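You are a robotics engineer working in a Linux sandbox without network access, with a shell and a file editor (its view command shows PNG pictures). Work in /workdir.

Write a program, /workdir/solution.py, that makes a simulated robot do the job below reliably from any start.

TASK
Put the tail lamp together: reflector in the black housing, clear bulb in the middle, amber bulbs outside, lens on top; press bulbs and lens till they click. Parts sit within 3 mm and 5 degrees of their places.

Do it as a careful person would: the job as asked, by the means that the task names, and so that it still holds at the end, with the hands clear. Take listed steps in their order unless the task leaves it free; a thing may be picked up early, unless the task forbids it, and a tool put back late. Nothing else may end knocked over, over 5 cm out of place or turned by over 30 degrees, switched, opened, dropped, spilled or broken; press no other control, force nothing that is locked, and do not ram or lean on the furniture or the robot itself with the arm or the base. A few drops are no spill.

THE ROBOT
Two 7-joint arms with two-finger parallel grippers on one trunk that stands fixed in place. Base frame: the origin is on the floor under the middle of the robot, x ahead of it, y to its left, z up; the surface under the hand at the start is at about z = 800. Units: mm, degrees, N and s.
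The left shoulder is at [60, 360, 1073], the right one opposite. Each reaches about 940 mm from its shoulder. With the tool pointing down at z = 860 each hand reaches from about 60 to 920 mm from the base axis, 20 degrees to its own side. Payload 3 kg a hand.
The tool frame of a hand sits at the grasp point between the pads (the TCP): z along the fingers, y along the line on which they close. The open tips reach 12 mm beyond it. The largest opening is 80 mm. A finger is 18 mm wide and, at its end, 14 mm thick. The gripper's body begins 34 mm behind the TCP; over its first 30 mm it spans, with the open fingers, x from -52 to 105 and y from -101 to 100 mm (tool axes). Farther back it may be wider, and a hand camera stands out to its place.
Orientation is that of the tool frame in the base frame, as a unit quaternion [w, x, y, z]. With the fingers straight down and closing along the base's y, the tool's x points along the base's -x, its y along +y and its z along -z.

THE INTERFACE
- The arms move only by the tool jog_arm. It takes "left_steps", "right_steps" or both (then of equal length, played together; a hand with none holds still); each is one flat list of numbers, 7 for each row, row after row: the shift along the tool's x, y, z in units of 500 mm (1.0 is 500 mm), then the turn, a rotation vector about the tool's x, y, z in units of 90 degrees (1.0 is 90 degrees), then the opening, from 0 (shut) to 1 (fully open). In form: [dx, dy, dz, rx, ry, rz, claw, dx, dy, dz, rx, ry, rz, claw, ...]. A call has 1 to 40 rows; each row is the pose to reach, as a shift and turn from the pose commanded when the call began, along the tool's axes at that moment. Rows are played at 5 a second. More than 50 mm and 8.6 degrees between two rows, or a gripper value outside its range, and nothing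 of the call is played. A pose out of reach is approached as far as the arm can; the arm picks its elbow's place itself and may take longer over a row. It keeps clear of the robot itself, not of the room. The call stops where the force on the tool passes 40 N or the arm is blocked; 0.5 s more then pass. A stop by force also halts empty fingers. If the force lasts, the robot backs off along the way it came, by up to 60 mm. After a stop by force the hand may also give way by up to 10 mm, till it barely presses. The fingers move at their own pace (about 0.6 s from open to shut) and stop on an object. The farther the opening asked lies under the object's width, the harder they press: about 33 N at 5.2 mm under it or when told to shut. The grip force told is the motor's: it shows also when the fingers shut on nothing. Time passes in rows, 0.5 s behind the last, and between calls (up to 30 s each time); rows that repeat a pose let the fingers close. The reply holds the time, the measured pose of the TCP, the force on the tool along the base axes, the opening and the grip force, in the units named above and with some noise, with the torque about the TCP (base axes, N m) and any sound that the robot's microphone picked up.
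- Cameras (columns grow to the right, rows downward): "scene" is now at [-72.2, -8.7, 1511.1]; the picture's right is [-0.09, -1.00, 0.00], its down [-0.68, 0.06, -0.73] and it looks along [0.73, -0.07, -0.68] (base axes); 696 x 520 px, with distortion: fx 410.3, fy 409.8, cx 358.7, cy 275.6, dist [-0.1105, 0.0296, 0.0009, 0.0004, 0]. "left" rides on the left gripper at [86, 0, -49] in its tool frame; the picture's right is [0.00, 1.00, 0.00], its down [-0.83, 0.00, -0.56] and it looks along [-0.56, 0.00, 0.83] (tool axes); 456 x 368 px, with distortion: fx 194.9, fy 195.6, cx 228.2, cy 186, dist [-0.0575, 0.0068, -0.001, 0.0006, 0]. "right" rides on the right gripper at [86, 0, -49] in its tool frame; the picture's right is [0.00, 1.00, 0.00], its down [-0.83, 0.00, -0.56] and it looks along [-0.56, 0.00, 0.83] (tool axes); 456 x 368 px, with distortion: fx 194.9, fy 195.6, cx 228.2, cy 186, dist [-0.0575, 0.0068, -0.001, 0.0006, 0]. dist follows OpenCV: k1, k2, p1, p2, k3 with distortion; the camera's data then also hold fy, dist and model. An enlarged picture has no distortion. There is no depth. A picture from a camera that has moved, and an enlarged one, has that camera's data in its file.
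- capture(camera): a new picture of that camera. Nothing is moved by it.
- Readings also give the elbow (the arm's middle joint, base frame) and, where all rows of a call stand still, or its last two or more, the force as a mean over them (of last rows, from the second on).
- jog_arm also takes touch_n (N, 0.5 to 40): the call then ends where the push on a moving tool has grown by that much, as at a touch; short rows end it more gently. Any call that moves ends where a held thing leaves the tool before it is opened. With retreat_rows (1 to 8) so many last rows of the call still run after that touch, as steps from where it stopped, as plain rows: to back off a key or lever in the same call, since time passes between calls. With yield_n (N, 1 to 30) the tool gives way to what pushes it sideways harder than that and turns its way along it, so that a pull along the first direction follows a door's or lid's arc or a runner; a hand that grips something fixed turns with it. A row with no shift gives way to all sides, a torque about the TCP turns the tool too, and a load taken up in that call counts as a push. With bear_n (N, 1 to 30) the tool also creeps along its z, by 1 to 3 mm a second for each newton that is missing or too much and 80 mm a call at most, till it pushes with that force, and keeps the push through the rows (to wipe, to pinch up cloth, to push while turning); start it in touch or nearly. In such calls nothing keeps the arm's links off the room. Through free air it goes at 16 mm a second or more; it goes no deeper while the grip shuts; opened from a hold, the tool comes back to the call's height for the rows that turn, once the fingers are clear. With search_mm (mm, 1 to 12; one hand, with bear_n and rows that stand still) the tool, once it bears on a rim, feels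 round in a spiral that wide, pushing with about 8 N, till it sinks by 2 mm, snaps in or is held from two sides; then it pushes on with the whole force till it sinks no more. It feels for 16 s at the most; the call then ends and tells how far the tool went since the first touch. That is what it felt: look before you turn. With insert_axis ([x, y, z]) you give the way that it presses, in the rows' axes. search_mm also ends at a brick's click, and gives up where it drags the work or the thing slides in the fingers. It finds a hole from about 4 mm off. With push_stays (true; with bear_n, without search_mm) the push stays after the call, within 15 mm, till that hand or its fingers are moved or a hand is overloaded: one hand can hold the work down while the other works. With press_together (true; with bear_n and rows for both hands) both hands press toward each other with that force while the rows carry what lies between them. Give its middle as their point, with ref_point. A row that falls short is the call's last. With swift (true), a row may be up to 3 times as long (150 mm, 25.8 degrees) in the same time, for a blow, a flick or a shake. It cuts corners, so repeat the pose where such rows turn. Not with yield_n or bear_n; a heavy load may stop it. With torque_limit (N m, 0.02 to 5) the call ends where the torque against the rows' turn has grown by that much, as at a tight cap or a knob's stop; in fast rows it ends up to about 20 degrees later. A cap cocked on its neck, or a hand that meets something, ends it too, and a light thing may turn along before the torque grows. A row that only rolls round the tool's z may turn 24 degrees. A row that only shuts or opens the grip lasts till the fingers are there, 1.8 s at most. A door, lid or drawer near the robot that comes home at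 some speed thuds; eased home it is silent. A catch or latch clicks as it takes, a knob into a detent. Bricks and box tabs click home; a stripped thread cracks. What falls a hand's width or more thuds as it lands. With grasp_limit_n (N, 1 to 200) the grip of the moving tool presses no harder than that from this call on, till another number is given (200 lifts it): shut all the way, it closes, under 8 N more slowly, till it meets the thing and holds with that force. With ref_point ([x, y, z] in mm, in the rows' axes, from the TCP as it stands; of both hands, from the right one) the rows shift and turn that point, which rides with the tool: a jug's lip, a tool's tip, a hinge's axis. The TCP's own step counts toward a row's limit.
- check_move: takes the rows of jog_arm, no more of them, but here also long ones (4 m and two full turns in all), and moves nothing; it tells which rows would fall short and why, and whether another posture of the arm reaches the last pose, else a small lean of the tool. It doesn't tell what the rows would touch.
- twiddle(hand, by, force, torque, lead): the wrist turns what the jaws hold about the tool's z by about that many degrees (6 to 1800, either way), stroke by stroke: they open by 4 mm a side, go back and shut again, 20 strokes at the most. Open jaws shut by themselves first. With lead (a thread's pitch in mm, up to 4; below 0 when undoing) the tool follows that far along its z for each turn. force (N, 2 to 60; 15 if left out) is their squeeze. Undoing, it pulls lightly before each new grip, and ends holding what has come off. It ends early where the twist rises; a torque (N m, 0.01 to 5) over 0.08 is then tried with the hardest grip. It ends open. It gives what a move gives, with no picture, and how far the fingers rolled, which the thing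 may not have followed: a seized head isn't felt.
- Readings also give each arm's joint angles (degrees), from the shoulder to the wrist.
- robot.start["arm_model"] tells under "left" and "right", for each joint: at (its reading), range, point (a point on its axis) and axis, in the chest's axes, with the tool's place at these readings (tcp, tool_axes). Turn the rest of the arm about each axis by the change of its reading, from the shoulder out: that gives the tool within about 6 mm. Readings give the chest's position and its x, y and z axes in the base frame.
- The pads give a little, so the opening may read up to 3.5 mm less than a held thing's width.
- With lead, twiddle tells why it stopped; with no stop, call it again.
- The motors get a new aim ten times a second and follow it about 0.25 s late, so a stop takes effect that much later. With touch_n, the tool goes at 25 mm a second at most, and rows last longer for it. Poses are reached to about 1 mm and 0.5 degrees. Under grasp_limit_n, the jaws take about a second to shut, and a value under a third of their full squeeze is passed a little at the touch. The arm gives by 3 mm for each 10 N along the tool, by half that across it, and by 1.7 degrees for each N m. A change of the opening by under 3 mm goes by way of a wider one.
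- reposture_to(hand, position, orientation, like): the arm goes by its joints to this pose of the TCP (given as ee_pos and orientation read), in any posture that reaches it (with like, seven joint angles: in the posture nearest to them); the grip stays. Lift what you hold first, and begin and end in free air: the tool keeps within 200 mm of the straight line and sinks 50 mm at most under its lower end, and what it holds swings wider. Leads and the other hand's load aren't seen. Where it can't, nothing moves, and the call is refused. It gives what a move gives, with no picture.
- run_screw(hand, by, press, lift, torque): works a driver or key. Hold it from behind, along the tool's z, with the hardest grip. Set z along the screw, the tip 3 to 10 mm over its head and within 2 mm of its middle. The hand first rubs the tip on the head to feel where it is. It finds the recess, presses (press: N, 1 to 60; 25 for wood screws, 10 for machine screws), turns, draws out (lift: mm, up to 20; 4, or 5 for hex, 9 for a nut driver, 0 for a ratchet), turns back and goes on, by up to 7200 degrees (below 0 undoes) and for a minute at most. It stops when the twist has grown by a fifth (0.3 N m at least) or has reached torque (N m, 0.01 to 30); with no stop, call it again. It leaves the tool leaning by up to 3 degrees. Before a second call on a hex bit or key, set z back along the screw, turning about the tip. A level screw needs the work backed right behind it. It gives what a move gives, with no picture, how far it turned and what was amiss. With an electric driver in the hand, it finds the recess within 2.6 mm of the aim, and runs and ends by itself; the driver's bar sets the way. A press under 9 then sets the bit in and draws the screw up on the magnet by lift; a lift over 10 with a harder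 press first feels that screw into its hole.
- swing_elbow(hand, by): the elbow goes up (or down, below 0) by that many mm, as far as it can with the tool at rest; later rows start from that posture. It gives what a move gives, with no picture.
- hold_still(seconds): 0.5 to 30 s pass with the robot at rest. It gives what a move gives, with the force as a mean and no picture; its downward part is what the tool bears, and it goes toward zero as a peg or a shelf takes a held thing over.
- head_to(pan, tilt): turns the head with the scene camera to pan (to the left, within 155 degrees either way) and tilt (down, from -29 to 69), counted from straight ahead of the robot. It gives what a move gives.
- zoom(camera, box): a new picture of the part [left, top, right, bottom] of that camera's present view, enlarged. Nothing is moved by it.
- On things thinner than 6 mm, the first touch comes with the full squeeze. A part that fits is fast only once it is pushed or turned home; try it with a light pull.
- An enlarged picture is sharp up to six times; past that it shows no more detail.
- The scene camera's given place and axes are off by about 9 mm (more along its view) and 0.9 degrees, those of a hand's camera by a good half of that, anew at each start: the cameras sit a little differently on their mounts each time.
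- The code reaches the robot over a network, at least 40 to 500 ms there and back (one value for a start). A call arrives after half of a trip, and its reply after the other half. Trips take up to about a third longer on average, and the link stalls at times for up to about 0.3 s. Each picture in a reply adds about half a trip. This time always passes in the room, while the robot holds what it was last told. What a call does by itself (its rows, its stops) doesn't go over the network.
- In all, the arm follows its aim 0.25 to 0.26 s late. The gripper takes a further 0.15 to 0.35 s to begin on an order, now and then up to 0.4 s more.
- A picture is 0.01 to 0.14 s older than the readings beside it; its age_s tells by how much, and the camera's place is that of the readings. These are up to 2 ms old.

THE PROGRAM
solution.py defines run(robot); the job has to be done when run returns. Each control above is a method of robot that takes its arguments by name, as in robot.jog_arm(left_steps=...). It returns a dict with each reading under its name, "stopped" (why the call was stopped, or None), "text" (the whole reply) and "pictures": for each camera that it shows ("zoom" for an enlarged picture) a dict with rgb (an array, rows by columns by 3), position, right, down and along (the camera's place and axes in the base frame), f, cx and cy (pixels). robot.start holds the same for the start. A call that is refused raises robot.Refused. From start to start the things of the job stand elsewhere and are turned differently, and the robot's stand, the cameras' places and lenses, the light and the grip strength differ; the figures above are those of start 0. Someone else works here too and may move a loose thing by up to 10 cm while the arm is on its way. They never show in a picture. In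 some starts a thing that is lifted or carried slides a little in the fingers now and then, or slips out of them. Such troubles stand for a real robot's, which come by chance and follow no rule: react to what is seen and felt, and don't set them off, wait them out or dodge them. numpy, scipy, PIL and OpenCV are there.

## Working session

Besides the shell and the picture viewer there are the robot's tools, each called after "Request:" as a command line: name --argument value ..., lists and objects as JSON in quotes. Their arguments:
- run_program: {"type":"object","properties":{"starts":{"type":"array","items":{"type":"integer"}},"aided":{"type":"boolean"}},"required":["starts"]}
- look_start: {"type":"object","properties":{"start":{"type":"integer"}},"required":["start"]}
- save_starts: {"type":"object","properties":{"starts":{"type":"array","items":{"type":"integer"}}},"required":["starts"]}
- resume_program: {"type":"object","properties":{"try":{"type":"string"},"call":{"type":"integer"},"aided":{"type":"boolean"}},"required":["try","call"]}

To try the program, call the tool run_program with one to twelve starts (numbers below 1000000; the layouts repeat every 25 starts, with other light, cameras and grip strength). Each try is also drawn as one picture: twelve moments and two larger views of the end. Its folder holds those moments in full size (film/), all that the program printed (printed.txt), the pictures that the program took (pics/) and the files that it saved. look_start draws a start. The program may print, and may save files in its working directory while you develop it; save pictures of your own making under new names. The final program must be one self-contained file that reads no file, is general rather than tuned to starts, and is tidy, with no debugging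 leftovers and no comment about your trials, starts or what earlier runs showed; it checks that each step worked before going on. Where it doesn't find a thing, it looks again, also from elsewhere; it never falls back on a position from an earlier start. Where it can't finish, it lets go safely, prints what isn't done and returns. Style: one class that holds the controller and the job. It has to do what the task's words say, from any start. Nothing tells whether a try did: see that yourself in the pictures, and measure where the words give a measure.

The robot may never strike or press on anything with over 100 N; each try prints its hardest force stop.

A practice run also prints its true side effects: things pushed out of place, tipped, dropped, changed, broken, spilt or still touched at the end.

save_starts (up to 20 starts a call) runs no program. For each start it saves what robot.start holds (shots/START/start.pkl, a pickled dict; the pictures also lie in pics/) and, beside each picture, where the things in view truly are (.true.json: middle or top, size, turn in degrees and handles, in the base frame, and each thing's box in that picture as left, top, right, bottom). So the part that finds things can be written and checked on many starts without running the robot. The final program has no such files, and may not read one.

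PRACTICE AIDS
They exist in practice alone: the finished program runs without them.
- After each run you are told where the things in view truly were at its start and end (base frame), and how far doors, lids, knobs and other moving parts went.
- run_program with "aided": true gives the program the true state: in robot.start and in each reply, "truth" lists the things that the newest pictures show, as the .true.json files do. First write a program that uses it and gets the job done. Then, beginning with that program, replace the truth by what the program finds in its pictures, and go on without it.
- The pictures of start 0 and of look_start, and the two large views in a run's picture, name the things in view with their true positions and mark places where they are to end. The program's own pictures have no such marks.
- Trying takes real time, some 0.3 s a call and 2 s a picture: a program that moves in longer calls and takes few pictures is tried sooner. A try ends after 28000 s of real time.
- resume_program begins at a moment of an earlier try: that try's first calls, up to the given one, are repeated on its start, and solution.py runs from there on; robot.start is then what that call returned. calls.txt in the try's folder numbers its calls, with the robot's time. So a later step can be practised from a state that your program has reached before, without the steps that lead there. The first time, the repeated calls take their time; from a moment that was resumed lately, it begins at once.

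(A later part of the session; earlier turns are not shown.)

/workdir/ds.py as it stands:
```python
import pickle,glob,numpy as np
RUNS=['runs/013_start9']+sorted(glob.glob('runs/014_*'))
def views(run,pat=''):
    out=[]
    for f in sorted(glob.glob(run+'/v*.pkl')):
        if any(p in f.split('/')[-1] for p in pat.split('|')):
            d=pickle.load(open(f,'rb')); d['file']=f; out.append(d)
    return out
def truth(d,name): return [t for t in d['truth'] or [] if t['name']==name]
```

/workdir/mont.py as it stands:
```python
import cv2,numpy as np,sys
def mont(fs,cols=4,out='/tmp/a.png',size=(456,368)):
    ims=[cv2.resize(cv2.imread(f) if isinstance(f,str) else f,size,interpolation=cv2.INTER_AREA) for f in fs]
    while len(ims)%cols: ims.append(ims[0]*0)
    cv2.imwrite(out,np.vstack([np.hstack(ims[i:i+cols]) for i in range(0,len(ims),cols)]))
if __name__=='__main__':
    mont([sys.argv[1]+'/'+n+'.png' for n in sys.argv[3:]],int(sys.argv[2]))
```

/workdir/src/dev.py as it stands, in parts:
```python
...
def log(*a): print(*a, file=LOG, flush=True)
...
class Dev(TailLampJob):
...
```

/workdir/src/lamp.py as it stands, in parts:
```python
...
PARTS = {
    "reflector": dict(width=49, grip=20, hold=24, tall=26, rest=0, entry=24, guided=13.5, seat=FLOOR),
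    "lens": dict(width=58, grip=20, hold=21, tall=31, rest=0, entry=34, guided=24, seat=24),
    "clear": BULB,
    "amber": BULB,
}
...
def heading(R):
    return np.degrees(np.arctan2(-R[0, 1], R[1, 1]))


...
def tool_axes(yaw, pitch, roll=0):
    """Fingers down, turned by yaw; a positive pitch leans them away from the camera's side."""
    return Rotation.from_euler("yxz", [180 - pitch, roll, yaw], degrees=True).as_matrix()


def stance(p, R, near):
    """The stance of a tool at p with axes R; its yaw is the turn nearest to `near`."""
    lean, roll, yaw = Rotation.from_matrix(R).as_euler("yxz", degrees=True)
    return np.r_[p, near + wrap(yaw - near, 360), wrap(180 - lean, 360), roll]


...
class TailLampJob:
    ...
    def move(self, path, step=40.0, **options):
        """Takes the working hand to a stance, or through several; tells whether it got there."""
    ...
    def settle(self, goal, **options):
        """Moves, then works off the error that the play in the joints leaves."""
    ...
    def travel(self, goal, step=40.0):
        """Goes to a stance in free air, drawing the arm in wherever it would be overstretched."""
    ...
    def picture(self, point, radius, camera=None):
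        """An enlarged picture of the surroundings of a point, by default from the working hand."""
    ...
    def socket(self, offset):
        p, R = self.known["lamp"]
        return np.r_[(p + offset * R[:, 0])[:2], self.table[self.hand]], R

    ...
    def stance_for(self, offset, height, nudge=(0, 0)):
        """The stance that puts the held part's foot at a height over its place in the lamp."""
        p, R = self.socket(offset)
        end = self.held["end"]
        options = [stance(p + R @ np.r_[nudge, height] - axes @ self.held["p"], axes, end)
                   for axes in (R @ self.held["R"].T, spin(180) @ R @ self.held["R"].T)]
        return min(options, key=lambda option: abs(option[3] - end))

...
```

```bash
cd /workdir && cat retry.py && python retry.py 020_start218 020_start222 020_start223 020_start224 020_start212 | head -200
```

```text
import sys,re
for run in sys.argv[1:]:
    L=open(f'runs/{run}/log.txt').read().split('\n'); start=None; n=0
    for i,l in enumerate(L):
        if l.startswith('> lower_in'): start=i; n=0
        if l.startswith('> sight_lamp'): n+=1
        if l.startswith('< lower_in') and n>1:
            print('==',run,L[start-1])
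            for m in L[start:i+1]:
                if '(6, 6, 0)' in m or 'pic ' in m or m.startswith('<') and 'None' in m: continue
                print(re.sub(r'q47 \S+ \S+','',m)[:150])
== 020_start218    held [-0.16  0.76 23.9 ] yaw94.1 93.890625
> lower_in (0)
> sight_lamp (0)
    61.2 r  [627.9, 34.1, 899.2] F [0.5, -0.9, -0.8] M [0.02, 0.0, -0.04] op 48.9 18.3    
    63.8 r  [608.6, -178.0, 928.2] F [-0.1, 0.5, -0.6] M [0.02, -0.01, -0.01] op 48.9 17.7    
      match housing (135, 135, 0) (0.70 [ 730.92 -165.41  799.9 ] yaw96.0) tilt0.0 [0.41, 0.4]
    67.7 r  [731.4, -163.9, 889.3] F [0.2, 0.2, -0.3] M [-0.02, -0.02, 0.02] op 48.9 17.7    
    69.7 r {'touch_n': 4} [731.4, -165.1, 857.4] F [-0.7, 0.5, -0.2] M [-0.01, 0.0, -0.02] op 48.9 18.7    
> slid ()
      match reflector (1, 2, 0) (0.62 [ 730.8  -164.99  833.5 ] yaw96.4) tilt0.2 []
      match reflector (12, 2, 10) (0.63 [ 730.85 -165.07  833.65] yaw96.3) tilt0.1 []
< slid False
> corner_first ()
    71.3 r {'touch_n': 4} [732.3, -168.1, 862.6] F [-0.2, 0.1, 0.1] M [0.0, 0.03, 0.01] op 48.9 17.7    
    72.3 r {'touch_n': 4} [732.3, -168.1, 862.9] F [-0.9, -0.6, 0.3] M [-0.01, -0.02, 0.01] op 48.9 17.4    
    73.3 r {'touch_n': 4} [731.1, -168.4, 863.1] F [-0.4, 0.0, -0.3] M [0.02, -0.01, -0.01] op 48.9 17.8    
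    74.2 r {'touch_n': 4} [731.8, -168.5, 863.6] F [-0.5, -0.2, -1.6] M [-0.01, 0.01, 0.03] op 48.9 17.6    
    77.7 r {'touch_n': 5} [730.2, -167.8, 851.6] F [-0.2, -0.7, -0.5] M [0.0, 0.02, 0.0] op 48.9 17.8    
    80.0 r {'touch_n': 5} [724.4, -162.7, 850.8] F [-0.3, -0.8, 0.8] M [0.07, 0.0, -0.01] op 48.9 18.2  stopped in row 9 (right hand): the force  
< corner_first False
> sight_lamp (0)
    81.6 r  [725.5, -163.1, 899.6] F [0.4, -0.9, -0.5] M [0.0, 0.0, 0.01] op 48.9 17.7    
    83.4 r  [608.7, -179.4, 929.0] F [-0.5, -0.5, -1.2] M [-0.01, 0.02, -0.05] op 48.9 18.2    
      match housing (135, 135, 0) (0.70 [ 728.73 -163.21  799.9 ] yaw97.0) tilt0.0 [0.42, 0.4]
> slid ()
      match reflector (1, 2, 0) (0.50 [ 607.98 -179.69  905.1 ] yaw96.1) tilt0.4 []
      match reflector (12, 2, 10) (0.58 [ 607.99 -179.11  905.03] yaw96.2) tilt1.1 []
< slid True
   held [-0.32  0.51 23.98] yaw96.2
    87.3 r  [728.8, -164.1, 888.4] F [-0.2, 0.4, -1.2] M [-0.01, -0.01, 0.0] op 48.9 18.0    
    89.3 r {'touch_n': 4} [728.4, -163.8, 858.0] F [-0.7, 1.0, 0.4] M [0.03, 0.01, 0.0] op 48.9 18.1    
> slid ()
      match reflector (1, 2, 0) (0.63 [ 727.7  -163.68  834.02] yaw96.8) tilt0.2 []
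      match reflector (12, 2, 10) (0.63 [ 727.75 -163.85  834.02] yaw96.7) tilt0.3 []
< slid False
> corner_first ()
    90.9 r {'touch_n': 4} [730.0, -166.8, 862.5] F [0.8, -0.5, 0.9] M [0.01, -0.03, -0.01] op 48.9 17.6    
    91.9 r {'touch_n': 4} [729.8, -166.8, 863.2] F [-0.1, -0.1, 0.0] M [0.0, 0.0, -0.01] op 48.9 18.0    
    95.3 r {'touch_n': 5} [727.2, -163.7, 850.8] F [0.1, -0.4, -0.4] M [-0.01, -0.03, -0.01] op 48.9 18.4    
    97.7 r {'touch_n': 5} [723.5, -159.8, 849.9] F [0.2, -0.2, -0.4] M [0.04, -0.03, 0.03] op 48.9 18.1  stopped in row 9 (right hand): the force  
< corner_first False
< lower_in False
== 020_start222    held [-0.27 -0.   24.39] yaw77.5 77.475
> lower_in (0)
> sight_lamp (0)
    60.2 r  [595.8, 23.1, 900.8] F [-0.8, -0.7, -0.5] M [0.02, 0.01, -0.03] op 48.6 17.5    
    63.0 r  [601.1, -205.3, 927.7] F [0.8, 0.1, -0.1] M [0.01, 0.02, 0.0] op 48.6 17.7    
      match housing (135, 135, 0) (0.69 [ 721.7  -177.41  799.41] yaw102.2) tilt0.0 [0.42, 0.23]
    66.5 r  [719.2, -175.5, 891.2] F [0.6, -0.9, -1.2] M [-0.02, 0.04, -0.03] op 48.6 17.3    
    68.4 r {'touch_n': 4} [720.1, -176.8, 860.0] F [-0.3, 0.3, -0.6] M [0.0, 0.02, 0.03] op 48.6 17.8    
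> slid ()
      match reflector (1, 2, 0) (0.65 [ 719.73 -176.35  835.61] yaw102.6) tilt0.2 []
      match reflector (12, 2, 10) (0.66 [ 719.82 -176.52  835.76] yaw102.6) tilt0.2 []
< slid False
> corner_first ()
    70.2 r {'touch_n': 4} [722.2, -180.7, 865.3] F [0.1, 1.0, -0.4] M [0.0, -0.01, 0.02] op 48.6 17.8    
    71.2 r {'touch_n': 4} [722.2, -180.6, 863.6] F [-0.2, -0.7, -0.4] M [-0.03, -0.01, 0.02] op 48.6 17.7    
    72.1 r {'touch_n': 4} [723.4, -181.0, 863.3] F [1.2, -0.3, -0.6] M [-0.03, 0.01, 0.02] op 48.6 18.1    
    73.1 r {'touch_n': 4} [723.4, -180.9, 863.4] F [0.5, 0.8, -0.7] M [-0.03, 0.01, -0.02] op 48.6 17.9    
    74.1 r {'touch_n': 4} [722.4, -180.8, 863.3] F [0.3, 0.4, -0.7] M [0.03, 0.01, 0.0] op 48.6 17.5    
    77.4 r {'touch_n': 5} [719.9, -178.3, 850.3] F [0.4, 0.8, -0.6] M [0.01, -0.03, 0.0] op 48.6 17.6    
    79.3 r {'touch_n': 5} [715.1, -175.4, 852.0] F [0.1, 0.3, 0.8] M [0.06, 0.01, -0.08] op 48.6 17.3  stopped in row 6 (right hand): the force  
< corner_first False
> sight_lamp (0)
    80.8 r  [713.6, -176.5, 900.6] F [0.1, 0.0, -0.6] M [0.0, 0.03, 0.01] op 48.6 17.8    
    82.6 r  [600.5, -203.7, 923.6] F [0.3, 0.6, -0.3] M [-0.01, 0.0, 0.0] op 48.6 17.7    
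      match housing (135, 135, 0) (0.69 [ 719.54 -174.8   799.41] yaw102.4) tilt0.0 [0.42, 0.39]
> slid ()
      match reflector (1, 2, 0) (0.48 [ 599.79 -203.67  899.21] yaw102.1) tilt0.1 []
      match reflector (12, 2, 10) (0.62 [ 599.64 -203.23  899.44] yaw102.1) tilt1.1 []
< slid True
   held [-0.6   0.64 24.17] yaw102.1
    86.9 r  [719.0, -174.5, 892.0] F [0.0, -1.0, -0.7] M [-0.02, -0.02, 0.0] op 48.6 17.6    
    88.9 r {'touch_n': 4} [719.9, -174.4, 861.2] F [1.0, -0.5, 0.3] M [-0.01, 0.03, -0.02] op 48.6 17.8    
> slid ()
      match reflector (1, 2, 0) (0.65 [ 719.22 -173.9   837.03] yaw102.2) tilt0.2 []
      match reflector (12, 2, 10) (0.66 [ 719.23 -174.01  837.18] yaw102.1) tilt0.2 []
< slid False
> corner_first ()
    90.5 r {'touch_n': 4} [720.5, -178.3, 867.2] F [0.0, -0.7, -0.4] M [0.03, -0.01, 0.02] op 48.6 17.3    
    91.5 r {'touch_n': 4} [720.3, -178.0, 864.2] F [0.6, 0.4, -0.3] M [-0.04, 0.02, -0.03] op 48.6 18.3    
    92.5 r {'touch_n': 4} [720.3, -178.0, 864.2] F [0.1, 0.3, -0.4] M [0.01, -0.02, -0.01] op 48.6 17.9    
    93.4 r {'touch_n': 4} [721.3, -178.8, 863.2] F [0.0, -1.3, 0.1] M [0.0, -0.03, 0.02] op 48.6 17.8    
    94.4 r {'touch_n': 4} [721.3, -178.7, 863.4] F [0.9, 0.3, 0.3] M [0.0, 0.04, 0.01] op 48.6 17.9    
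    97.8 r {'touch_n': 5} [718.6, -176.3, 851.3] F [-0.2, -0.4, -0.7] M [0.0, 0.0, 0.02] op 48.6 18.0    
    100.9 r {'touch_n': 5} [716.3, -173.4, 844.1] F [0.1, 0.1, -0.9] M [0.0, -0.04, 0.01] op 48.6 17.6    
< corner_first True
    102.5 r {'touch_n': 4} [715.7, -172.0, 837.8] F [1.2, -0.3, -1.0] M [-0.01, 0.03, -0.02] op 48.6 17.9    
< lower_in True
== 020_start223    held [ 2.02  0.1  24.76] yaw66.5 66.53437499999997
> lower_in (0)
> sight_lamp (0)
    70.8 r  [642.6, 102.4, 898.6] F [1.1, 0.7, -0.2] M [0.04, 0.01, 0.02] op 48.8 18.1    
    73.1 r  [644.0, -44.9, 930.1] F [1.0, -0.1, -0.8] M [0.0, 0.04, -0.02] op 48.8 18.5    
      match housing (135, 135, 0) (0.69 [768.09 -21.95 799.87] yaw100.0) tilt0.0 [0.41, 0.4]
    77.3 r  [771.5, -25.0, 885.1] F [-0.5, 0.4, -0.9] M [0.01, 0.01, 0.01] op 48.8 18.4    
    79.5 r {'touch_n': 4} [770.3, -25.2, 856.7] F [0.0, 0.6, -0.6] M [0.02, 0.02, 0.0] op 48.8 18.6    
> slid ()
      match reflector (1, 2, 0) (0.57 [768.93 -22.88 831.97] yaw99.9) tilt0.1 []
      match reflector (12, 2, 10) (0.58 [769.16 -23.41 832.19] yaw99.8) tilt0.3 []
< slid False
> corner_first ()
    81.5 r {'touch_n': 4} [771.6, -27.9, 862.4] F [-0.4, -0.1, -0.8] M [0.0, -0.06, -0.04] op 48.8 18.4    
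    82.6 r {'touch_n': 4} [770.5, -27.9, 863.7] F [0.4, 0.6, -0.8] M [-0.01, -0.01, -0.01] op 48.8 18.2    
    83.7 r {'touch_n': 4} [770.6, -27.7, 864.5] F [-1.0, 0.0, -0.6] M [-0.02, 0.0, -0.02] op 48.8 18.4    
    84.8 r {'touch_n': 4} [770.6, -27.9, 864.5] F [0.4, -0.1, -0.4] M [-0.01, 0.02, 0.0] op 48.8 18.5    
    85.9 r {'touch_n': 4} [768.9, -27.7, 863.8] F [0.1, 1.2, 0.5] M [0.04, 0.02, 0.01] op 48.8 18.4    
    89.5 r {'touch_n': 5} [767.6, -25.0, 852.0] F [0.7, 0.0, -0.3] M [-0.03, -0.01, 0.0] op 48.8 18.6    
    92.4 r {'touch_n': 5} [763.1, -21.8, 849.4] F [0.3, -0.6, 2.4] M [-0.01, 0.03, -0.03] op 48.8 18.4  stopped in row 11 (right hand): the forc  
< corner_first False
> sight_lamp (0)
    94.1 r  [763.2, -22.8, 900.5] F [0.0, -0.5, -1.2] M [0.01, 0.0, 0.03] op 48.8 18.6    
    96.0 r  [646.0, -44.6, 929.9] F [0.9, 0.3, -0.5] M [-0.01, 0.01, 0.05] op 48.8 18.8    
      match housing (135, 135, 0) (0.70 [765.06 -19.76 799.87] yaw100.2) tilt0.0 [0.44, 0.4]
> slid ()
      match reflector (1, 2, 0) (0.46 [645.01 -42.63 905.19] yaw99.9) tilt0.4 []
      match reflector (12, 2, 10) (0.54 [644.99 -42.29 905.49] yaw99.9) tilt1.0 []
< slid True
   held [ 2.03  0.74 24.44] yaw99.9
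    100.4 r  [767.6, -20.7, 885.5] F [0.3, -1.3, -0.6] M [0.0, 0.01, -0.01] op 48.8 18.1    
    102.5 r {'touch_n': 4} [767.0, -20.7, 857.3] F [0.7, 0.1, -0.6] M [-0.01, 0.0, -0.02] op 48.8 18.4    
> slid ()
      match reflector (1, 2, 0) (0.59 [766.34 -18.77 832.85] yaw100.3) tilt0.2 []
      match reflector (12, 2, 10) (0.59 [766.38 -18.68 832.85] yaw100.3) tilt0.2 []
< slid False
> corner_first ()
    104.5 r {'touch_n': 4} [767.4, -25.2, 862.3] F [-0.2, 0.8, 0.0] M [-0.02, -0.01, 0.02] op 48.8 18.5    
    105.6 r {'touch_n': 4} [766.3, -25.0, 863.1] F [-0.8, -0.1, -0.3] M [0.02, 0.02, 0.0] op 48.8 18.2    
    106.8 r {'touch_n': 4} [766.5, -24.9, 863.9] F [0.0, -0.1, -1.0] M [0.0, 0.0, -0.02] op 48.8 18.8    
    110.3 r {'touch_n': 5} [764.2, -23.4, 850.8] F [0.0, 0.4, -0.7] M [0.01, 0.0, -0.02] op 48.8 18.5    
    113.7 r {'touch_n': 5} [761.4, -18.0, 844.0] F [0.9, 0.4, -0.3] M [0.0, 0.02, -0.01] op 48.8 18.7    
< corner_first True
    115.3 r {'touch_n': 4} [761.3, -18.7, 837.8] F [-0.2, 1.6, -0.5] M [0.04, 0.0, -0.01] op 48.8 18.0    
< lower_in True
== 020_start224    held [ 0.06 -0.5  24.15] yaw57.6 57.54374999999999
> lower_in (0)
> sight_lamp (0)
    64.6 r  [538.2, 16.3, 900.5] F [0.8, 0.2, -1.0] M [0.0, 0.03, 0.02] op 48.3 17.9    
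    66.5 r  [533.6, -104.0, 928.9] F [-0.3, -0.6, -0.4] M [-0.03, 0.01, -0.01] op 48.3 18.1    
      match housing (135, 135, 0) (0.70 [ 657.64 -117.17  801.15] yaw83.8) tilt0.0 [0.4, 0.4]
    71.1 r  [657.2, -114.1, 889.9] F [0.2, -0.3, -0.2] M [0.03, 0.02, 0.03] op 48.1 18.3    
    73.2 r {'touch_n': 4} [657.0, -113.7, 859.7] F [0.5, -0.6, -0.8] M [0.0, 0.0, -0.01] op 48.1 18.1    
> slid ()
      match reflector (1, 2, 0) (0.12 [ 659.24 -115.02  835.55] yaw84.0) tilt0.2 []
      match reflector (12, 2, 10) (0.61 [ 657.57 -114.61  829.12] yaw84.1) tilt0.4 []
< slid True
   held [ 0.83 -0.84 30.57] yaw84.1
> corner_first ()
    75.2 r {'touch_n': 4} [656.5, -117.0, 871.6] F [-0.6, -0.1, -0.8] M [0.02, 0.02, -0.02] op 48.1 18.6    
    76.3 r {'touch_n': 4} [655.0, -118.8, 870.4] F [-0.1, 0.6, 0.3] M [0.0, 0.01, 0.01] op 48.1 17.9    
    77.3 r {'touch_n': 4} [656.3, -118.1, 870.0] F [0.3, -0.1, 0.0] M [-0.01, 0.01, 0.0] op 48.1 18.6    
    78.4 r {'touch_n': 4} [655.9, -118.1, 871.7] F [0.1, -0.3, 0.4] M [0.0, -0.05, 0.01] op 48.1 18.0    
    79.5 r {'touch_n': 4} [656.2, -118.3, 870.5] F [0.0, -1.1, -0.8] M [0.0, -0.02, 0.01] op 48.1 18.2    
    83.0 r {'touch_n': 5} [653.6, -117.1, 858.0] F [0.3, -0.8, -0.2] M [-0.03, -0.02, -0.01] op 48.1 18.1    
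    85.0 r {'touch_n': 5} [650.1, -111.2, 860.6] F [0.5, -0.2, 1.0] M [0.19, 0.02, -0.01] op 48.1 18.0  stopped in row 7 (right hand): the force  
< corner_first False
> sight_lamp (0)
    86.5 r  [649.2, -110.5, 896.9] F [-0.8, -0.3, -0.6] M [-0.02, -0.01, 0.04] op 48.1 17.9    
    88.3 r  [533.8, -100.0, 933.4] F [0.2, 0.2, -1.0] M [0.01, -0.01, 0.02] op 48.1 17.8    
      match housing (135, 135, 0) (0.70 [ 656.88 -114.78  801.15] yaw84.2) tilt0.0 [0.41, 0.2]
> slid ()
      match reflector (1, 2, 0) (0.50 [ 534.42 -100.65  902.83] yaw83.6) tilt0.5 []
      match reflector (12, 2, 10) (0.55 [ 534.59 -100.44  903.  ] yaw83.4) tilt0.7 []
< slid False
    92.7 r  [654.5, -115.7, 896.6] F [0.7, 0.6, -0.6] M [0.04, 0.01, -0.03] op 48.1 18.1    
    94.8 r {'touch_n': 4} [654.2, -116.6, 866.8] F [-0.3, -0.2, -0.2] M [0.01, -0.01, 0.01] op 48.1 18.2    
> slid ()
      match reflector (1, 2, 0) (0.54 [ 654.88 -117.42  836.23] yaw83.8) tilt0.2 []
      match reflector (12, 2, 10) (0.61 [ 654.93 -117.26  836.48] yaw83.7) tilt0.7 []
< slid True
   held [ 0.44 -0.92 30.32] yaw83.7
> corner_first ()
    96.7 r {'touch_n': 4} [654.3, -118.5, 871.4] F [-0.2, -0.3, -0.4] M [0.0, 0.02, 0.0] op 48.1 18.7    
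    97.7 r {'touch_n': 4} [654.5, -117.6, 871.4] F [-0.1, 0.7, -0.4] M [-0.02, 0.0, 0.03] op 48.1 18.4    
    98.8 r {'touch_n': 4} [654.5, -116.5, 870.1] F [0.1, -0.7, -0.4] M [0.01, 0.01, 0.06] op 48.1 18.2    
    99.9 r {'touch_n': 4} [654.5, -116.7, 870.9] F [-0.1, -0.4, 0.0] M [-0.01, -0.04, 0.0] op 48.1 18.3    
    100.9 r {'touch_n': 4} [655.5, -116.7, 870.8] F [0.3, 0.3, -0.2] M [-0.02, 0.0, -0.01] op 48.1 18.9    
    104.4 r {'touch_n': 5} [653.9, -113.9, 859.4] F [-1.2, -0.4, 0.0] M [-0.01, -0.01, 0.02] op 48.1 18.7    
    106.5 r {'touch_n': 5} [649.4, -108.8, 859.7] F [-0.6, -0.2, 3.1] M [0.15, 0.06, 0.01] op 48.1 18.3  stopped in row 7 (right hand): the force  
< corner_first False
< lower_in False
== 020_start224    held [-0.68 -0.79 24.06] yaw58.0 57.81062247901818
> lower_in (0)
> sight_lamp (0)
    154.1 r  [536.8, 16.1, 900.0] F [0.3, -1.2, 0.6] M [0.04, 0.0, 0.03] op 48.4 18.7    
    156.0 r  [532.2, -104.7, 929.3] F [-0.1, -0.8, 0.1] M [-0.01, 0.02, 0.01] op 48.4 18.4    
      match housing (135, 135, 0) (0.69 [ 655.63 -112.15  801.15] yaw84.3) tilt0.0 [0.42, 0.38]
    159.9 r  [655.4, -112.5, 891.1] F [0.6, -0.1, -1.1] M [0.03, 0.03, -0.01] op 48.4 17.9    
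    161.9 r {'touch_n': 4} [655.6, -111.6, 860.9] F [0.1, 0.0, -0.2] M [-0.01, 0.01, 0.0] op 48.4 18.2    
> slid ()
      match reflector (1, 2, 0) (0.59 [ 656.39 -111.28  836.84] yaw84.3) tilt0.2 []
      match reflector (12, 2, 10) (0.62 [ 656.44 -111.49  837.14] yaw84.4) tilt0.2 []
< slid False
> corner_first ()
    163.9 r {'touch_n': 4} [654.2, -113.7, 864.7] F [-0.8, 0.0, -1.1] M [-0.01, -0.04, 0.02] op 48.4 18.1    
    165.0 r {'touch_n': 4} [654.0, -115.0, 865.5] F [-0.3, 0.4, 0.1] M [-0.01, 0.01, 0.01] op 48.4 18.1    
    166.0 r {'touch_n': 4} [654.8, -115.1, 865.5] F [-0.3, -0.8, -0.6] M [0.01, 0.01, 0.02] op 48.4 18.1    
    167.1 r {'touch_n': 4} [654.7, -116.1, 864.2] F [-0.3, -0.6, 0.5] M [0.0, -0.03, -0.01] op 48.4 18.2    
    168.1 r {'touch_n': 4} [654.7, -116.1, 864.2] F [-0.3, -0.4, -0.3] M [0.04, 0.0, 0.01] op 48.4 17.7    
    171.6 r {'touch_n': 5} [653.7, -113.9, 851.2] F [0.0, 0.4, -0.1] M [-0.02, -0.03, 0.0] op 48.4 17.8    
```

```bash
cd /workdir && sed -n 318,536p src/lamp.py
```

```text
        return (step / (abs(step) + 0.15)).mean(1)

    def match(self, view, kind, p, R, reach, turn=(0, 0, 0), gap=2.0, tries=1, axes=np.eye(3), lift=UP):
        """The best poses within `reach` along and `turn` about the axes, as (score, p, R), best first.

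        A grid of mesh `gap` gives the seeds, which then climb. The third shift runs along `lift`.
        """
        limits = np.r_[reach, turn].astype(float)
        scale = np.r_[1.0, 1, 1, (7, 7, 7) if kind in BULBS else (2, 1, 1)]
        slide = np.column_stack([axes[:, 0], axes[:, 1], lift])

        def place(x):
            return p + slide @ x[:3], axes @ Rotation.from_euler("xyz", x[3:], degrees=True).as_matrix() @ axes.T @ R

        def rate(ticks, mesh):
            shifts, turns = np.array(list(itertools.product(*ticks[:3]))), np.array(list(itertools.product(*ticks[3:])))
            middle = shifts.mean(0)
            table = np.array([self.agreement(view, kind, *place(np.r_[middle, t]), (shifts - middle) @ slide.T, mesh) for t in turns])
            return np.c_[shifts, turns[table.argmax(0)]], table.max(0)

        seeds, rough = rate([np.linspace(-l, l, 2 * int(np.ceil(l / s / gap)) + 1) for l, s in zip(limits, scale)], gap)
        found = []
        for _ in range(tries):
            x, step = seeds[rough.argmax()], 0.6 * gap
            rough[np.linalg.norm(seeds[:, :3] - x[:3], axis=1) < 15] = -1
            for _ in range(40):
                ticks = [np.clip(c + step * s * np.array([0, -1, 1]), -l, l) if l else [0] for c, s, l in zip(x, scale, limits)]
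                near, scores = rate(ticks, np.clip(2 * step, 0.4, gap))
                if np.allclose(x, near[scores.argmax()]):
                    step /= 2
                x = near[scores.argmax()]
                if step < 0.06:
                    break
            found.append((float(scores.max()), *place(x)))
        return sorted(found, key=lambda f: -f[0])

    def amber_spots(self, view, height):
        """Middles of the amber patches of about a bulb's size, taken to lie at this height."""
        r, g, b = np.moveaxis(self.log_colours(view, 0.7), -1, 0)
        mask = (r - g > 0.35) & (g - b > 0.4) & (r - b > 1.15)
        _, _, boxes, middles = cv2.connectedComponentsWithStats(mask.astype(np.uint8))
        spots = []
        for box, middle in zip(boxes[1:], middles[1:]):
            ray = view["axes"] @ np.r_[(middle - view["centre"]) / view["f"], 1]
            depth = (height - view["eye"][2]) / ray[2]
            if depth > 0 and 130 < box[4] * (depth / view["f"]) ** 2 < 1500:
                spots.append(view["eye"] + depth * ray)
        return spots

    # ---- Finding things

    def model(self, thing):
        """The outline that stands for a thing, and the height of its foot."""
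        if thing != "lamp":
            return thing, PARTS[thing]["rest"]
        return ("reflector", FLOOR) if self.fitted else ("housing", 0)

    def socket(self, offset):
        p, R = self.known["lamp"]
        return np.r_[(p + offset * R[:, 0])[:2], self.table[self.hand]], R

    def in_lamp(self, p, margin):
        return any(apart(p, self.socket(offset)[0]) < margin for kind, offset in self.fitted if kind in BULBS)

    def find_bulbs(self, view, kind, p, R, reach):
        """Upright bulbs of a kind that are not yet in the lamp, the likeliest first."""
        if kind == "amber":
            spots = [spot - 25 * UP for spot in self.amber_spots(view, p[2] + 25) if apart(spot, p) < 1.4 * reach + 5]
            found = [self.match(view, kind, spot, R, (8, 8, 0), gap=1)[0] for spot in spots]
        else:
            found = self.match(view, kind, p, R, (reach, reach, 0), gap=3, tries=1 + reach // 15)
        found = [self.match(view, kind, q, R, (2, 2, 0), (0, 0, 90), gap=0.8)[0] for _, q, _ in found]
        found = [f for f in found if f[0] > SURE[kind] and not self.in_lamp(f[1], 20)]
        return sorted(found, key=lambda f: apart(f[1], p) if kind == "amber" else -f[0])

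    def find_boxes(self, view, kind, p, R, reach):
        """Poses of the housing, the reflector or the lens, the likeliest first."""
        found = self.match(view, kind, p, R, (reach, reach, 0), (0, 0, 90), gap=6 if reach > 150 else 4.5, tries=5)
        if view["camera"] in self.mount:
            found += self.match(view, kind, p, R, (6, 6, 0), (0, 0, 4))
        else:
            # A camera that is not calibrated misjudges distances, and with them sizes.
            eye = view["eye"]
            depth = max(24, 0.06 * np.linalg.norm(eye - p))
            found = [self.match(view, kind, q, Q, (12, 12, depth), (0, 0, 3), gap=3, lift=unit(eye - q))[0] for _, q, Q in found]
            found = [(score, eye + (q - eye) * (p - eye)[2] / (q - eye)[2], Q) for score, q, Q in found]
        if kind == self.fallen and view["camera"] in self.mount and max(f[0] for f in found) < SURE[kind] + 0.13:
            # What has slipped may lie askew on something else.
            span = min(reach, 60)
            askew = self.match(view, kind, p + 24 * UP, R, (span, span, 24), (36, 18, 30), gap=6, tries=4, axes=R)
            found += [(score - 0.06, q, Q) for score, q, Q in askew]
        found = [f for f in found if f[0] > SURE[kind] * (0.65 if np.linalg.norm(f[1] - p) < 3 else 1)]
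        return sorted(found, key=lambda f: -f[0])

    def recognise(self, view, thing, p, R, reach):
        """The pose of a thing within `reach` of p, or None."""
        kind, rest = self.model(thing)
        find = self.find_bulbs if kind in BULBS else self.find_boxes
        found = find(view, kind, np.r_[p[:2], self.table[view["camera"]] + rest], spin(heading(R)), reach)
        if not found:
            return None
        _, q, Q = found[0]
        return q, Q if Q[:, 0] @ R[:, 0] > 0 else Q @ spin(180)

    def measure(self, thing, reach=65, radius=115):
        """Looks for a thing about its last known place from where the hand is, and notes its pose."""
        p, R = self.known[thing]
        seen = self.recognise(self.picture(p + 20 * UP, radius), thing, p, R, reach)
        if seen:
            self.known[thing] = seen
        return seen is not None

    def in_place(self, thing):
        """Whether a thing is seen where it was last found."""
        p, R = self.known[thing]
        seen = self.recognise(self.picture(p + 20 * UP, 115), thing, p, R, 10)
        return seen is not None and apart(seen[0], p) < 3

    def bulb_in_row(self, view, kind):
        """From afar: the amber bulb farthest to the right, or the clear one in line with the amber ones."""
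        spots = [p - 23 * UP for p in self.amber_spots(view, TABLE + 33)]
        spots = sorted((p for p in spots if 400 < p[0] < 1000 and not self.in_lamp(p + self.skew, 30)), key=lambda p: p[1])
        row = self.known.get("amber", (None, spin(90)))[1]
        if len(spots) > 1:
            row = spin(np.degrees(np.arctan2(*(spots[1] - spots[0])[1::-1])))
        if not spots or kind == "amber":
            return (spots[0], row) if spots else None
        middle = np.mean(spots[:2], 0)
        score, p, _ = self.match(self.picture(middle, 130, view["camera"]), kind, middle, row, (110, 6, 0), gap=3, tries=4, axes=row)[0]
        return (p, row) if score > 0.4 else None

    def survey(self, thing):
        """Looks over the table with the head's camera, from several directions if need be."""
        for pan, centre in ((-6, (680, -60)), (14, (680, 220)), (-26, (640, -360))):
            if pan != self.pan:
                self.pan, self.now = pan, self.robot.head_to(pan=pan, tilt=42)
                self.camera["scene"] = self.as_view(self.robot.capture(camera="scene")["pictures"]["scene"], np.zeros(6))
            view = self.picture(np.r_[centre, TABLE], 290, "scene")
            if thing in BULBS:
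                seen = self.bulb_in_row(view, thing)
            else:
                seen = self.recognise(view, thing, np.r_[centre, TABLE], self.known.get(thing, (None, spin(90)))[1], 330)
            if seen:
                self.known[thing] = (seen[0] + self.skew, seen[1])
                return True
        return False

    def look_from(self, point, turn, pitch, distance, aside=0):
        """Aims the hand's camera at a point, or beside it; with no turn, it looks away from the shoulder."""
        yaw = self.bearing(self.hand, point) - SIDE[self.hand] * turn
        camera = self.camera[self.hand]
        p = point - tool_axes(yaw, pitch) @ (camera["eye"] + camera["axes"] @ [aside, 0, distance])
        self.travel(np.r_[p[:2], max(p[2], CLEAR), yaw, pitch, 0])

    def search(self, thing):
        """Finds a thing anew: from above its last place, with the head, then by sweeping the table."""
        if thing in self.known and self.hand in self.mount:
            turn = SIDE[self.hand] * (self.bearing(self.hand, self.known[thing][0]) - self.aim[self.hand][3])
            for turn in (np.clip(turn, 0, 180), 120):
                self.look_from(self.known[thing][0], turn, -turn / 6, 260)
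                if self.measure(thing, 135, 170):
                    return
        if self.aim[self.hand][0] > 400:
            self.park()
        if self.survey(thing):
            return
        for y, x in itertools.product((-80, 120, -280), (600, 780)):
            spot = np.array([x, y, TABLE])
            self.look_from(spot, 150, -25, 280)
            seen = self.recognise(self.picture(spot, 170), thing, spot, spin(90), 135)
            if seen:
                self.known[thing] = seen
                return
        raise RuntimeError(f"the {thing} was not found")

    def calibrate(self):
        """Finds how the hand's camera sits on its mount, and the table's height, from several looks at the lamp."""
        kind, rest = self.model("lamp")
        self.jaws(80)
        for _ in range(4):
            surveyed = self.known["lamp"][0]
            views = []
            for look in LOOKS:
                p, R = self.known["lamp"]
                self.look_from(p + 20 * UP, *look)
                view = self.picture(p + 20 * UP, 110 if views else 150)
                seen = self.recognise(view, "lamp", p, R, 30 if views else 120)
                if seen:
                    views = [v for v in views if apart(v[1], seen[0]) < 25] + [(view["picture"], *seen)]
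                    self.known["lamp"] = seen
            x, misfit = self.solve_mount(kind, TABLE + rest, views) if len(views) >= len(LOOKS) - 1 else (None, np.inf)
            if misfit < 0.7:
                if not self.mount and apart(x[6:9], surveyed) < 75:
                    self.skew = (x[6:9] - surveyed) * [1, 1, 0]
                    self.known = {thing: (p + self.skew, R) for thing, (p, R) in self.known.items()}
                self.mount[self.hand], self.table[self.hand] = x[:6], x[8] - rest
                self.known["lamp"] = x[6:9], spin(x[9])
                return
            if not views:
                self.search("lamp")
        raise RuntimeError(f"the {self.hand} hand's camera could not be calibrated")

    def solve_mount(self, kind, height, views):
        """The mount correction and lamp pose (x, y, z, yaw) on which all views agree, and their misfit in mm."""
        x = np.r_[np.zeros(6), np.mean([p for _, p, _ in views], 0), heading(views[0][2])]
        for first in (True, False, False):
            sightings = []
            for picture, p, R in views:
                view = self.as_view(picture, x[:6])
                if not first:
                    _, p, R = self.match(view, kind, x[6:9], spin(x[9]), (4, 4, 0), (0, 0, 1), gap=1.5)[0]
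                _, p, R = self.match(view, kind, p, R, (3, 3, 24 if first else 3), (0, 0, 1), gap=1.5, lift=unit(view["eye"] - p))[0]
                points = self.shapes[kind][:, :3]
                R = spin(x[9] + wrap(heading(R) - x[9]))
                weight = np.linalg.norm(view["eye"] - p) / view["f"] / np.sqrt(len(points))
                sightings.append((picture, self.project(view, points @ R.T + p), weight))

            def errors(x):
                placed = points @ spin(x[9]).T + x[6:9]
```

```bash
cd /workdir && cat src/dev.py && cat off.py && cat build.sh && ls runs | tail -30 && ls runs/020_start218 | head -80
```

```text
import pickle, time, traceback
LOG = open('log.txt', 'w')
np.set_printoptions(suppress=True, precision=2, linewidth=200)
def log(*a): print(*a, file=LOG, flush=True)
def short(v):
    if isinstance(v, np.ndarray): return f'yaw{heading(v):.1f}' if v.shape == (3, 3) else str(v.round(2))
    if isinstance(v, (tuple, list)): return '(' + ' '.join(short(x) for x in v[:10]) + ')'
    if isinstance(v, dict): return 'view'
    if isinstance(v, (float, np.floating)): return f'{v:.2f}'
    return str(v)

class Dev(TailLampJob):
    n = 0; calls = 0; stack = []; events = []; truth = None
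    def jog(self, rows, **opt):
        ok = super().jog(rows, **opt); L = self.now; h = self.hand; self.calls += 1
        log(f"    {L['time_s']:.1f} {h[0]}", opt or '', L[h+'_ee_pos'], 'F', L[h+'_wrist_force'], 'M', L[h+'_moment'], 'op', L[h+'_opening'], L[h+'_finger_force'], 'q47', L[h+'_joint angles'][3], L[h+'_joint angles'][6], (L['stopped'] or '')[:200 if L['stopped'] and 'as much as' not in L['stopped'] else 40], L.get('heard', ''), [v for k, v in L.items() if 'out of reach' in k] or '')
        if L['stopped'] and 'as much as' not in L['stopped']: self.events.append('STOP ' + L['stopped'][:80])
        if any('out of reach' in k for k in L): self.events.append('REACH')
        if L.get('heard') and L['heard'] != 'snap': self.events.append(L['heard'])
        return ok
    def picture(self, point, radius, camera=None):
        v = super().picture(point, radius, camera); self.n += 1; h = v['camera']
        tag = '_'.join(self.stack[-2:]).replace(' ', '')
        d = dict(view={k: x for k, x in v.items() if k not in ('rgb', 'logs')}, tag=tag, hand=h, tool=self.pose(self.hand), aim=self.aim.get(h), known=dict(self.known), held=self.held and dict(self.held), fitted=list(self.fitted), table=dict(self.table), mount=dict(self.mount), truth=self.robot.truth)
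        pickle.dump(d, open(f'w{self.n:03d}_{tag}.pkl', 'wb')); log('    pic', self.n, tag)
        return v
    def match(self, view, kind, *a, **k):
        f = super().match(view, kind, *a, **k)
        if self.stack[-1].split(':')[0] != 'solve_mount' and not (kind in BULBS and a[2] == (2, 2, 0) and f[0][0] < 0.3):
            log('      match', kind, a[2], short(f[0]), f'tilt{np.degrees(np.arccos(min(1, f[0][2][2, 2]))):.1f}', [round(x[0], 2) for x in f[1:] if apart(x[1], f[0][1]) > 8][:2])
        return f

def traced(name):
    f = getattr(TailLampJob, name)
    def g(self, *a, **k):
        self.stack.append(name + (':' + a[0] if a and isinstance(a[0], str) else ''))
        log('>', name, short([x for x in a if not isinstance(x, list)]))
        try: r = f(self, *a, **k)
        finally: self.stack.pop()
        if r is not None: log('<', name, short(r))
        if name == 'slid' and r:
            p, R = self.held_pose(); self.events.append('slid ' + self.held['kind']); log('   held', self.held['p'], short(R))
        if name == 'pick': log('   held', self.held['p'], short(self.held_pose()[1]), self.aim[self.hand][3])
        if name == 'search' and self.mount: self.events.append('search ' + a[0])
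        if name == 'sight_lamp':
            self.sights = getattr(self, 'sights', 0) + 1
            if self.sights > 1: self.events.append('retry ' + self.held['kind'])
        if name == 'pick': self.sights = 0
        return r
    setattr(Dev, name, g)
for name in 'fit pick plan approach lower_in sight_lamp slid correct_lamp press_home corner_first press sits_in_lamp search survey calibrate solve_mount put_back in_place'.split(): traced(name)

class Spy:
    truth = None
    def __init__(self, robot): self.r = robot; self.start = robot.start; self.Refused = robot.Refused; self.count = 0
    def __getattr__(self, name):
        f = getattr(self.r, name)
        def g(**k):
            rep = f(**k); self.count += 1
            if name == 'zoom': self.truth = rep.pop('truth', None)
            return rep
        return g

def run(robot):
    job = Dev(Spy(robot)); t = time.process_time()
    try: job.run()
    except Exception: log(traceback.format_exc()); print(traceback.format_exc()[-600:])
    print(job.events, f"t={job.now['time_s']:.0f} cpu={time.process_time() - t:.0f} pics={job.n}")
import sys; sys.path.insert(0,'src')
from lamp import *
import lamp,pickle,glob,time
from ds import views,truth,RUNS
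from mont import mont
np.set_printoptions(suppress=True,linewidth=200,precision=2)
class R0: start=pickle.load(open('/workdir/shots/0/start.pkl','rb'))
J=TailLampJob(R0)
G=pickle.load(open('gold2.pkl','rb')); Z=pickle.load(open('goldz.pkl','rb'))
NAME=dict(housing='tail lamp housing',reflector='lamp reflector',lens='tail lamp lens',clear='clear bulb',amber='amber bulb')
def V(v):
    k=(v['file'].rsplit('/',1)[0],v['hand']); J.table[v['hand']]=Z.get(k,800.)
    return dict(J.as_view(v['view'],G.get(k,np.zeros(6))),camera=v['hand'])
def T(v,kind,near=None):
    L=[t for t in v['truth'] or [] if t['name']==NAME[kind]]
    if not L: return None
    near=v['tool'][0] if near is None and v['tool'] else near
    t=L[0] if near is None else min(L,key=lambda t:np.linalg.norm(np.array(t['centre'])-near))
    return np.array([*t['centre'][:2],t['foot_top_z'][0]]),spin(t['yaw'])
def W(run,pat=''):
    out=[]
    for f in sorted(glob.glob(f'runs/{run}/w*.pkl')):
        if any(p in f.split('/')[-1] for p in pat.split('|')):
            d=pickle.load(open(f,'rb')); d['file']=f; d['view'].update(rgb=d['view']['picture']['rgb'],logs={}); out.append(d)
    return out
def draw(view,kind,p,R,im=None,col=(0,255,0)):
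    im=view['rgb'][...,::-1].copy() if im is None else im; m=J.outline(kind,(view['eye']-p)@R)
    for u in J.project(view,m[:,:3]@R.T+p): cv2.circle(im,tuple(int(a*8) for a in np.clip(u,-1e4,1e4)),6,col,-1,cv2.LINE_AA,3)
    return im
def label(im,txt): im=np.ascontiguousarray(im); cv2.putText(im,txt,(3,14),0,.45,(0,255,255),1); return im
def show(run,pat='',cols=5,size=(365,298),out='/tmp/a.png'):
    mont([label(cv2.resize(d['view']['rgb'][...,::-1].copy(),size,interpolation=cv2.INTER_AREA),d['file'].split('/')[-1][1:-4]) for d in W(run,pat)],cols,size=size,out=out)
if __name__=='__main__': show(*sys.argv[1:3])
#!/bin/sh
cd /workdir; cat src/lamp.py src/dev.py > solution.py; python -m py_compile solution.py
017_start0
017_start102
017_start103
017_start108
018_start201
018_start204
018_start206
018_start207
018_start209
018_start210
018_start211
018_start212
018_start213
018_start214
018_start215
018_start216
019_start207
019_start212
019_start213
019_start214
020_start205
020_start212
020_start217
020_start218
020_start219
020_start220
020_start221
020_start222
020_start223
020_start224
calls.txt
film
film.png
log.txt
pics
printed.txt
solution.py
w001_search:lamp_survey:lamp.pkl
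w002_search:reflector_survey:reflector.pkl
w003_search:amber_survey:amber.pkl
w004_search:clear_survey:clear.pkl
w005_search:clear_survey:clear.pkl
w006_search:lens_survey:lens.pkl
w007_calibrate.pkl
w008_calibrate.pkl
w009_calibrate.pkl
w010_calibrate.pkl
w011_calibrate.pkl
w012_calibrate.pkl
w013_calibrate.pkl
w014_calibrate.pkl
w015_pick:reflector_approach:reflector.pkl
w016_pick:reflector_approach:reflector.pkl
w017_pick:reflector_approach:reflector.pkl
w018_fit:reflector_pick:reflector.pkl
w019_lower_in_sight_lamp.pkl
w020_lower_in_slid.pkl
w021_lower_in_sight_lamp.pkl
w022_lower_in_slid.pkl
w023_lower_in_slid.pkl
w024_fit:reflector_search:reflector.pkl
w025_pick:reflector_approach:reflector.pkl
w026_pick:reflector_approach:reflector.pkl
w027_pick:reflector_approach:reflector.pkl
w028_fit:reflector_pick:reflector.pkl
w029_lower_in_sight_lamp.pkl
w030_lower_in_slid.pkl
w031_fit:reflector_sits_in_lamp:reflector.pkl
w032_pick:clear_approach:clear.pkl
w033_pick:clear_approach:clear.pkl
w034_pick:clear_approach:clear.pkl
w035_fit:clear_pick:clear.pkl
w036_lower_in_sight_lamp.pkl
w037_lower_in_correct_lamp:slot.pkl
w038_lower_in_slid.pkl
w039_lower_in_in_place:lamp.pkl
w040_lower_in_slid.pkl
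w041_fit:clear_sits_in_lamp:clear.pkl
w042_fit:clear_sits_in_lamp:clear.pkl
w043_pick:amber_approach:amber.pkl
w044_pick:amber_approach:amber.pkl
w045_pick:amber_approach:amber.pkl
w046_fit:amber_pick:amber.pkl
w047_lower_in_sight_lamp.pkl
w048_lower_in_correct_lamp:slot.pkl
w049_lower_in_slid.pkl
w050_lower_in_in_place:lamp.pkl
w051_lower_in_slid.pkl
w052_fit:amber_sits_in_lamp:amber.pkl
w053_fit:amber_sits_in_lamp:amber.pkl
w054_pick:amber_approach:amber.pkl
w055_pick:amber_approach:amber.pkl
w056_pick:amber_approach:amber.pkl
w057_pick:amber_approach:amber.pkl
w058_fit:amber_pick:amber.pkl
w059_lower_in_sight_lamp.pkl
w060_lower_in_correct_lamp:slot.pkl
w061_lower_in_slid.pkl
w062_lower_in_in_place:lamp.pkl
w063_lower_in_slid.pkl
w064_fit:amber_sits_in_lamp:amber.pkl
w065_fit:amber_sits_in_lamp:amber.pkl
w066_pick:lens_approach:lens.pkl
w067_pick:lens_approach:lens.pkl
w068_approach:lens_search:lens.pkl
w069_pick:lens_approach:lens.pkl
w070_pick:lens_approach:lens.pkl
w071_pick:lens_approach:lens.pkl
w072_fit:lens_pick:lens.pkl
w073_lower_in_sight_lamp.pkl
```

```bash
cd /workdir && cat > src/exp1.py <<'EOF'

class Stop(Exception): pass
def corner_first(self):
    p, R = self.socket(0)
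    level = self.stance_for(0, 0)
    corner = p + R @ [75.5, 24.5, 0]
    rim = PARTS["reflector"]["entry"]
    path = []
    for tilt, push, height in ((1, -4.5, 8), (1, -4.5, -4.5), (1, 2, -4.5), (.67, 2.5, -4.5), (.33, 3, -4.5), (0, 3.5, -4.5)):
        turn = Rotation.from_rotvec(R @ [-9 * tilt, 3 * tilt, 0], degrees=True).as_matrix()
        tcp = corner + turn @ (level[:3] - corner) + R @ [push, push, rim + height]
        path.append(stance(tcp, turn @ tool_axes(*level[3:]), level[3]))
    self.hand = 'left'
    tgt = p + R @ [70, 0, 25]
    yaw = heading(R) - 180 + 25; pitch = 25
    cam = self.camera['left']
    q = tgt - tool_axes(yaw, pitch) @ (cam['eye'] + cam['axes'] @ [0, 0, 290])
    log('left to', q, yaw)
    self.travel(np.r_[q[:2], max(q[2], 900), yaw, pitch, 0])
    self.hand = 'right'
    self.settle(path[0], step=3, touch_n=4)
    self.picture(tgt, 60, 'left')
    for q in path[1:]:
        ok = self.move(q, step=1.2, touch_n=5)
        log('   want', q)
        self.picture(tgt, 60, 'left')
        if not ok: break
    raise Stop()
Dev.corner_first = corner_first
EOF
cat src/lamp.py src/dev.py src/exp1.py > solution.py; python -m py_compile solution.py
```

```text
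(no output)
```

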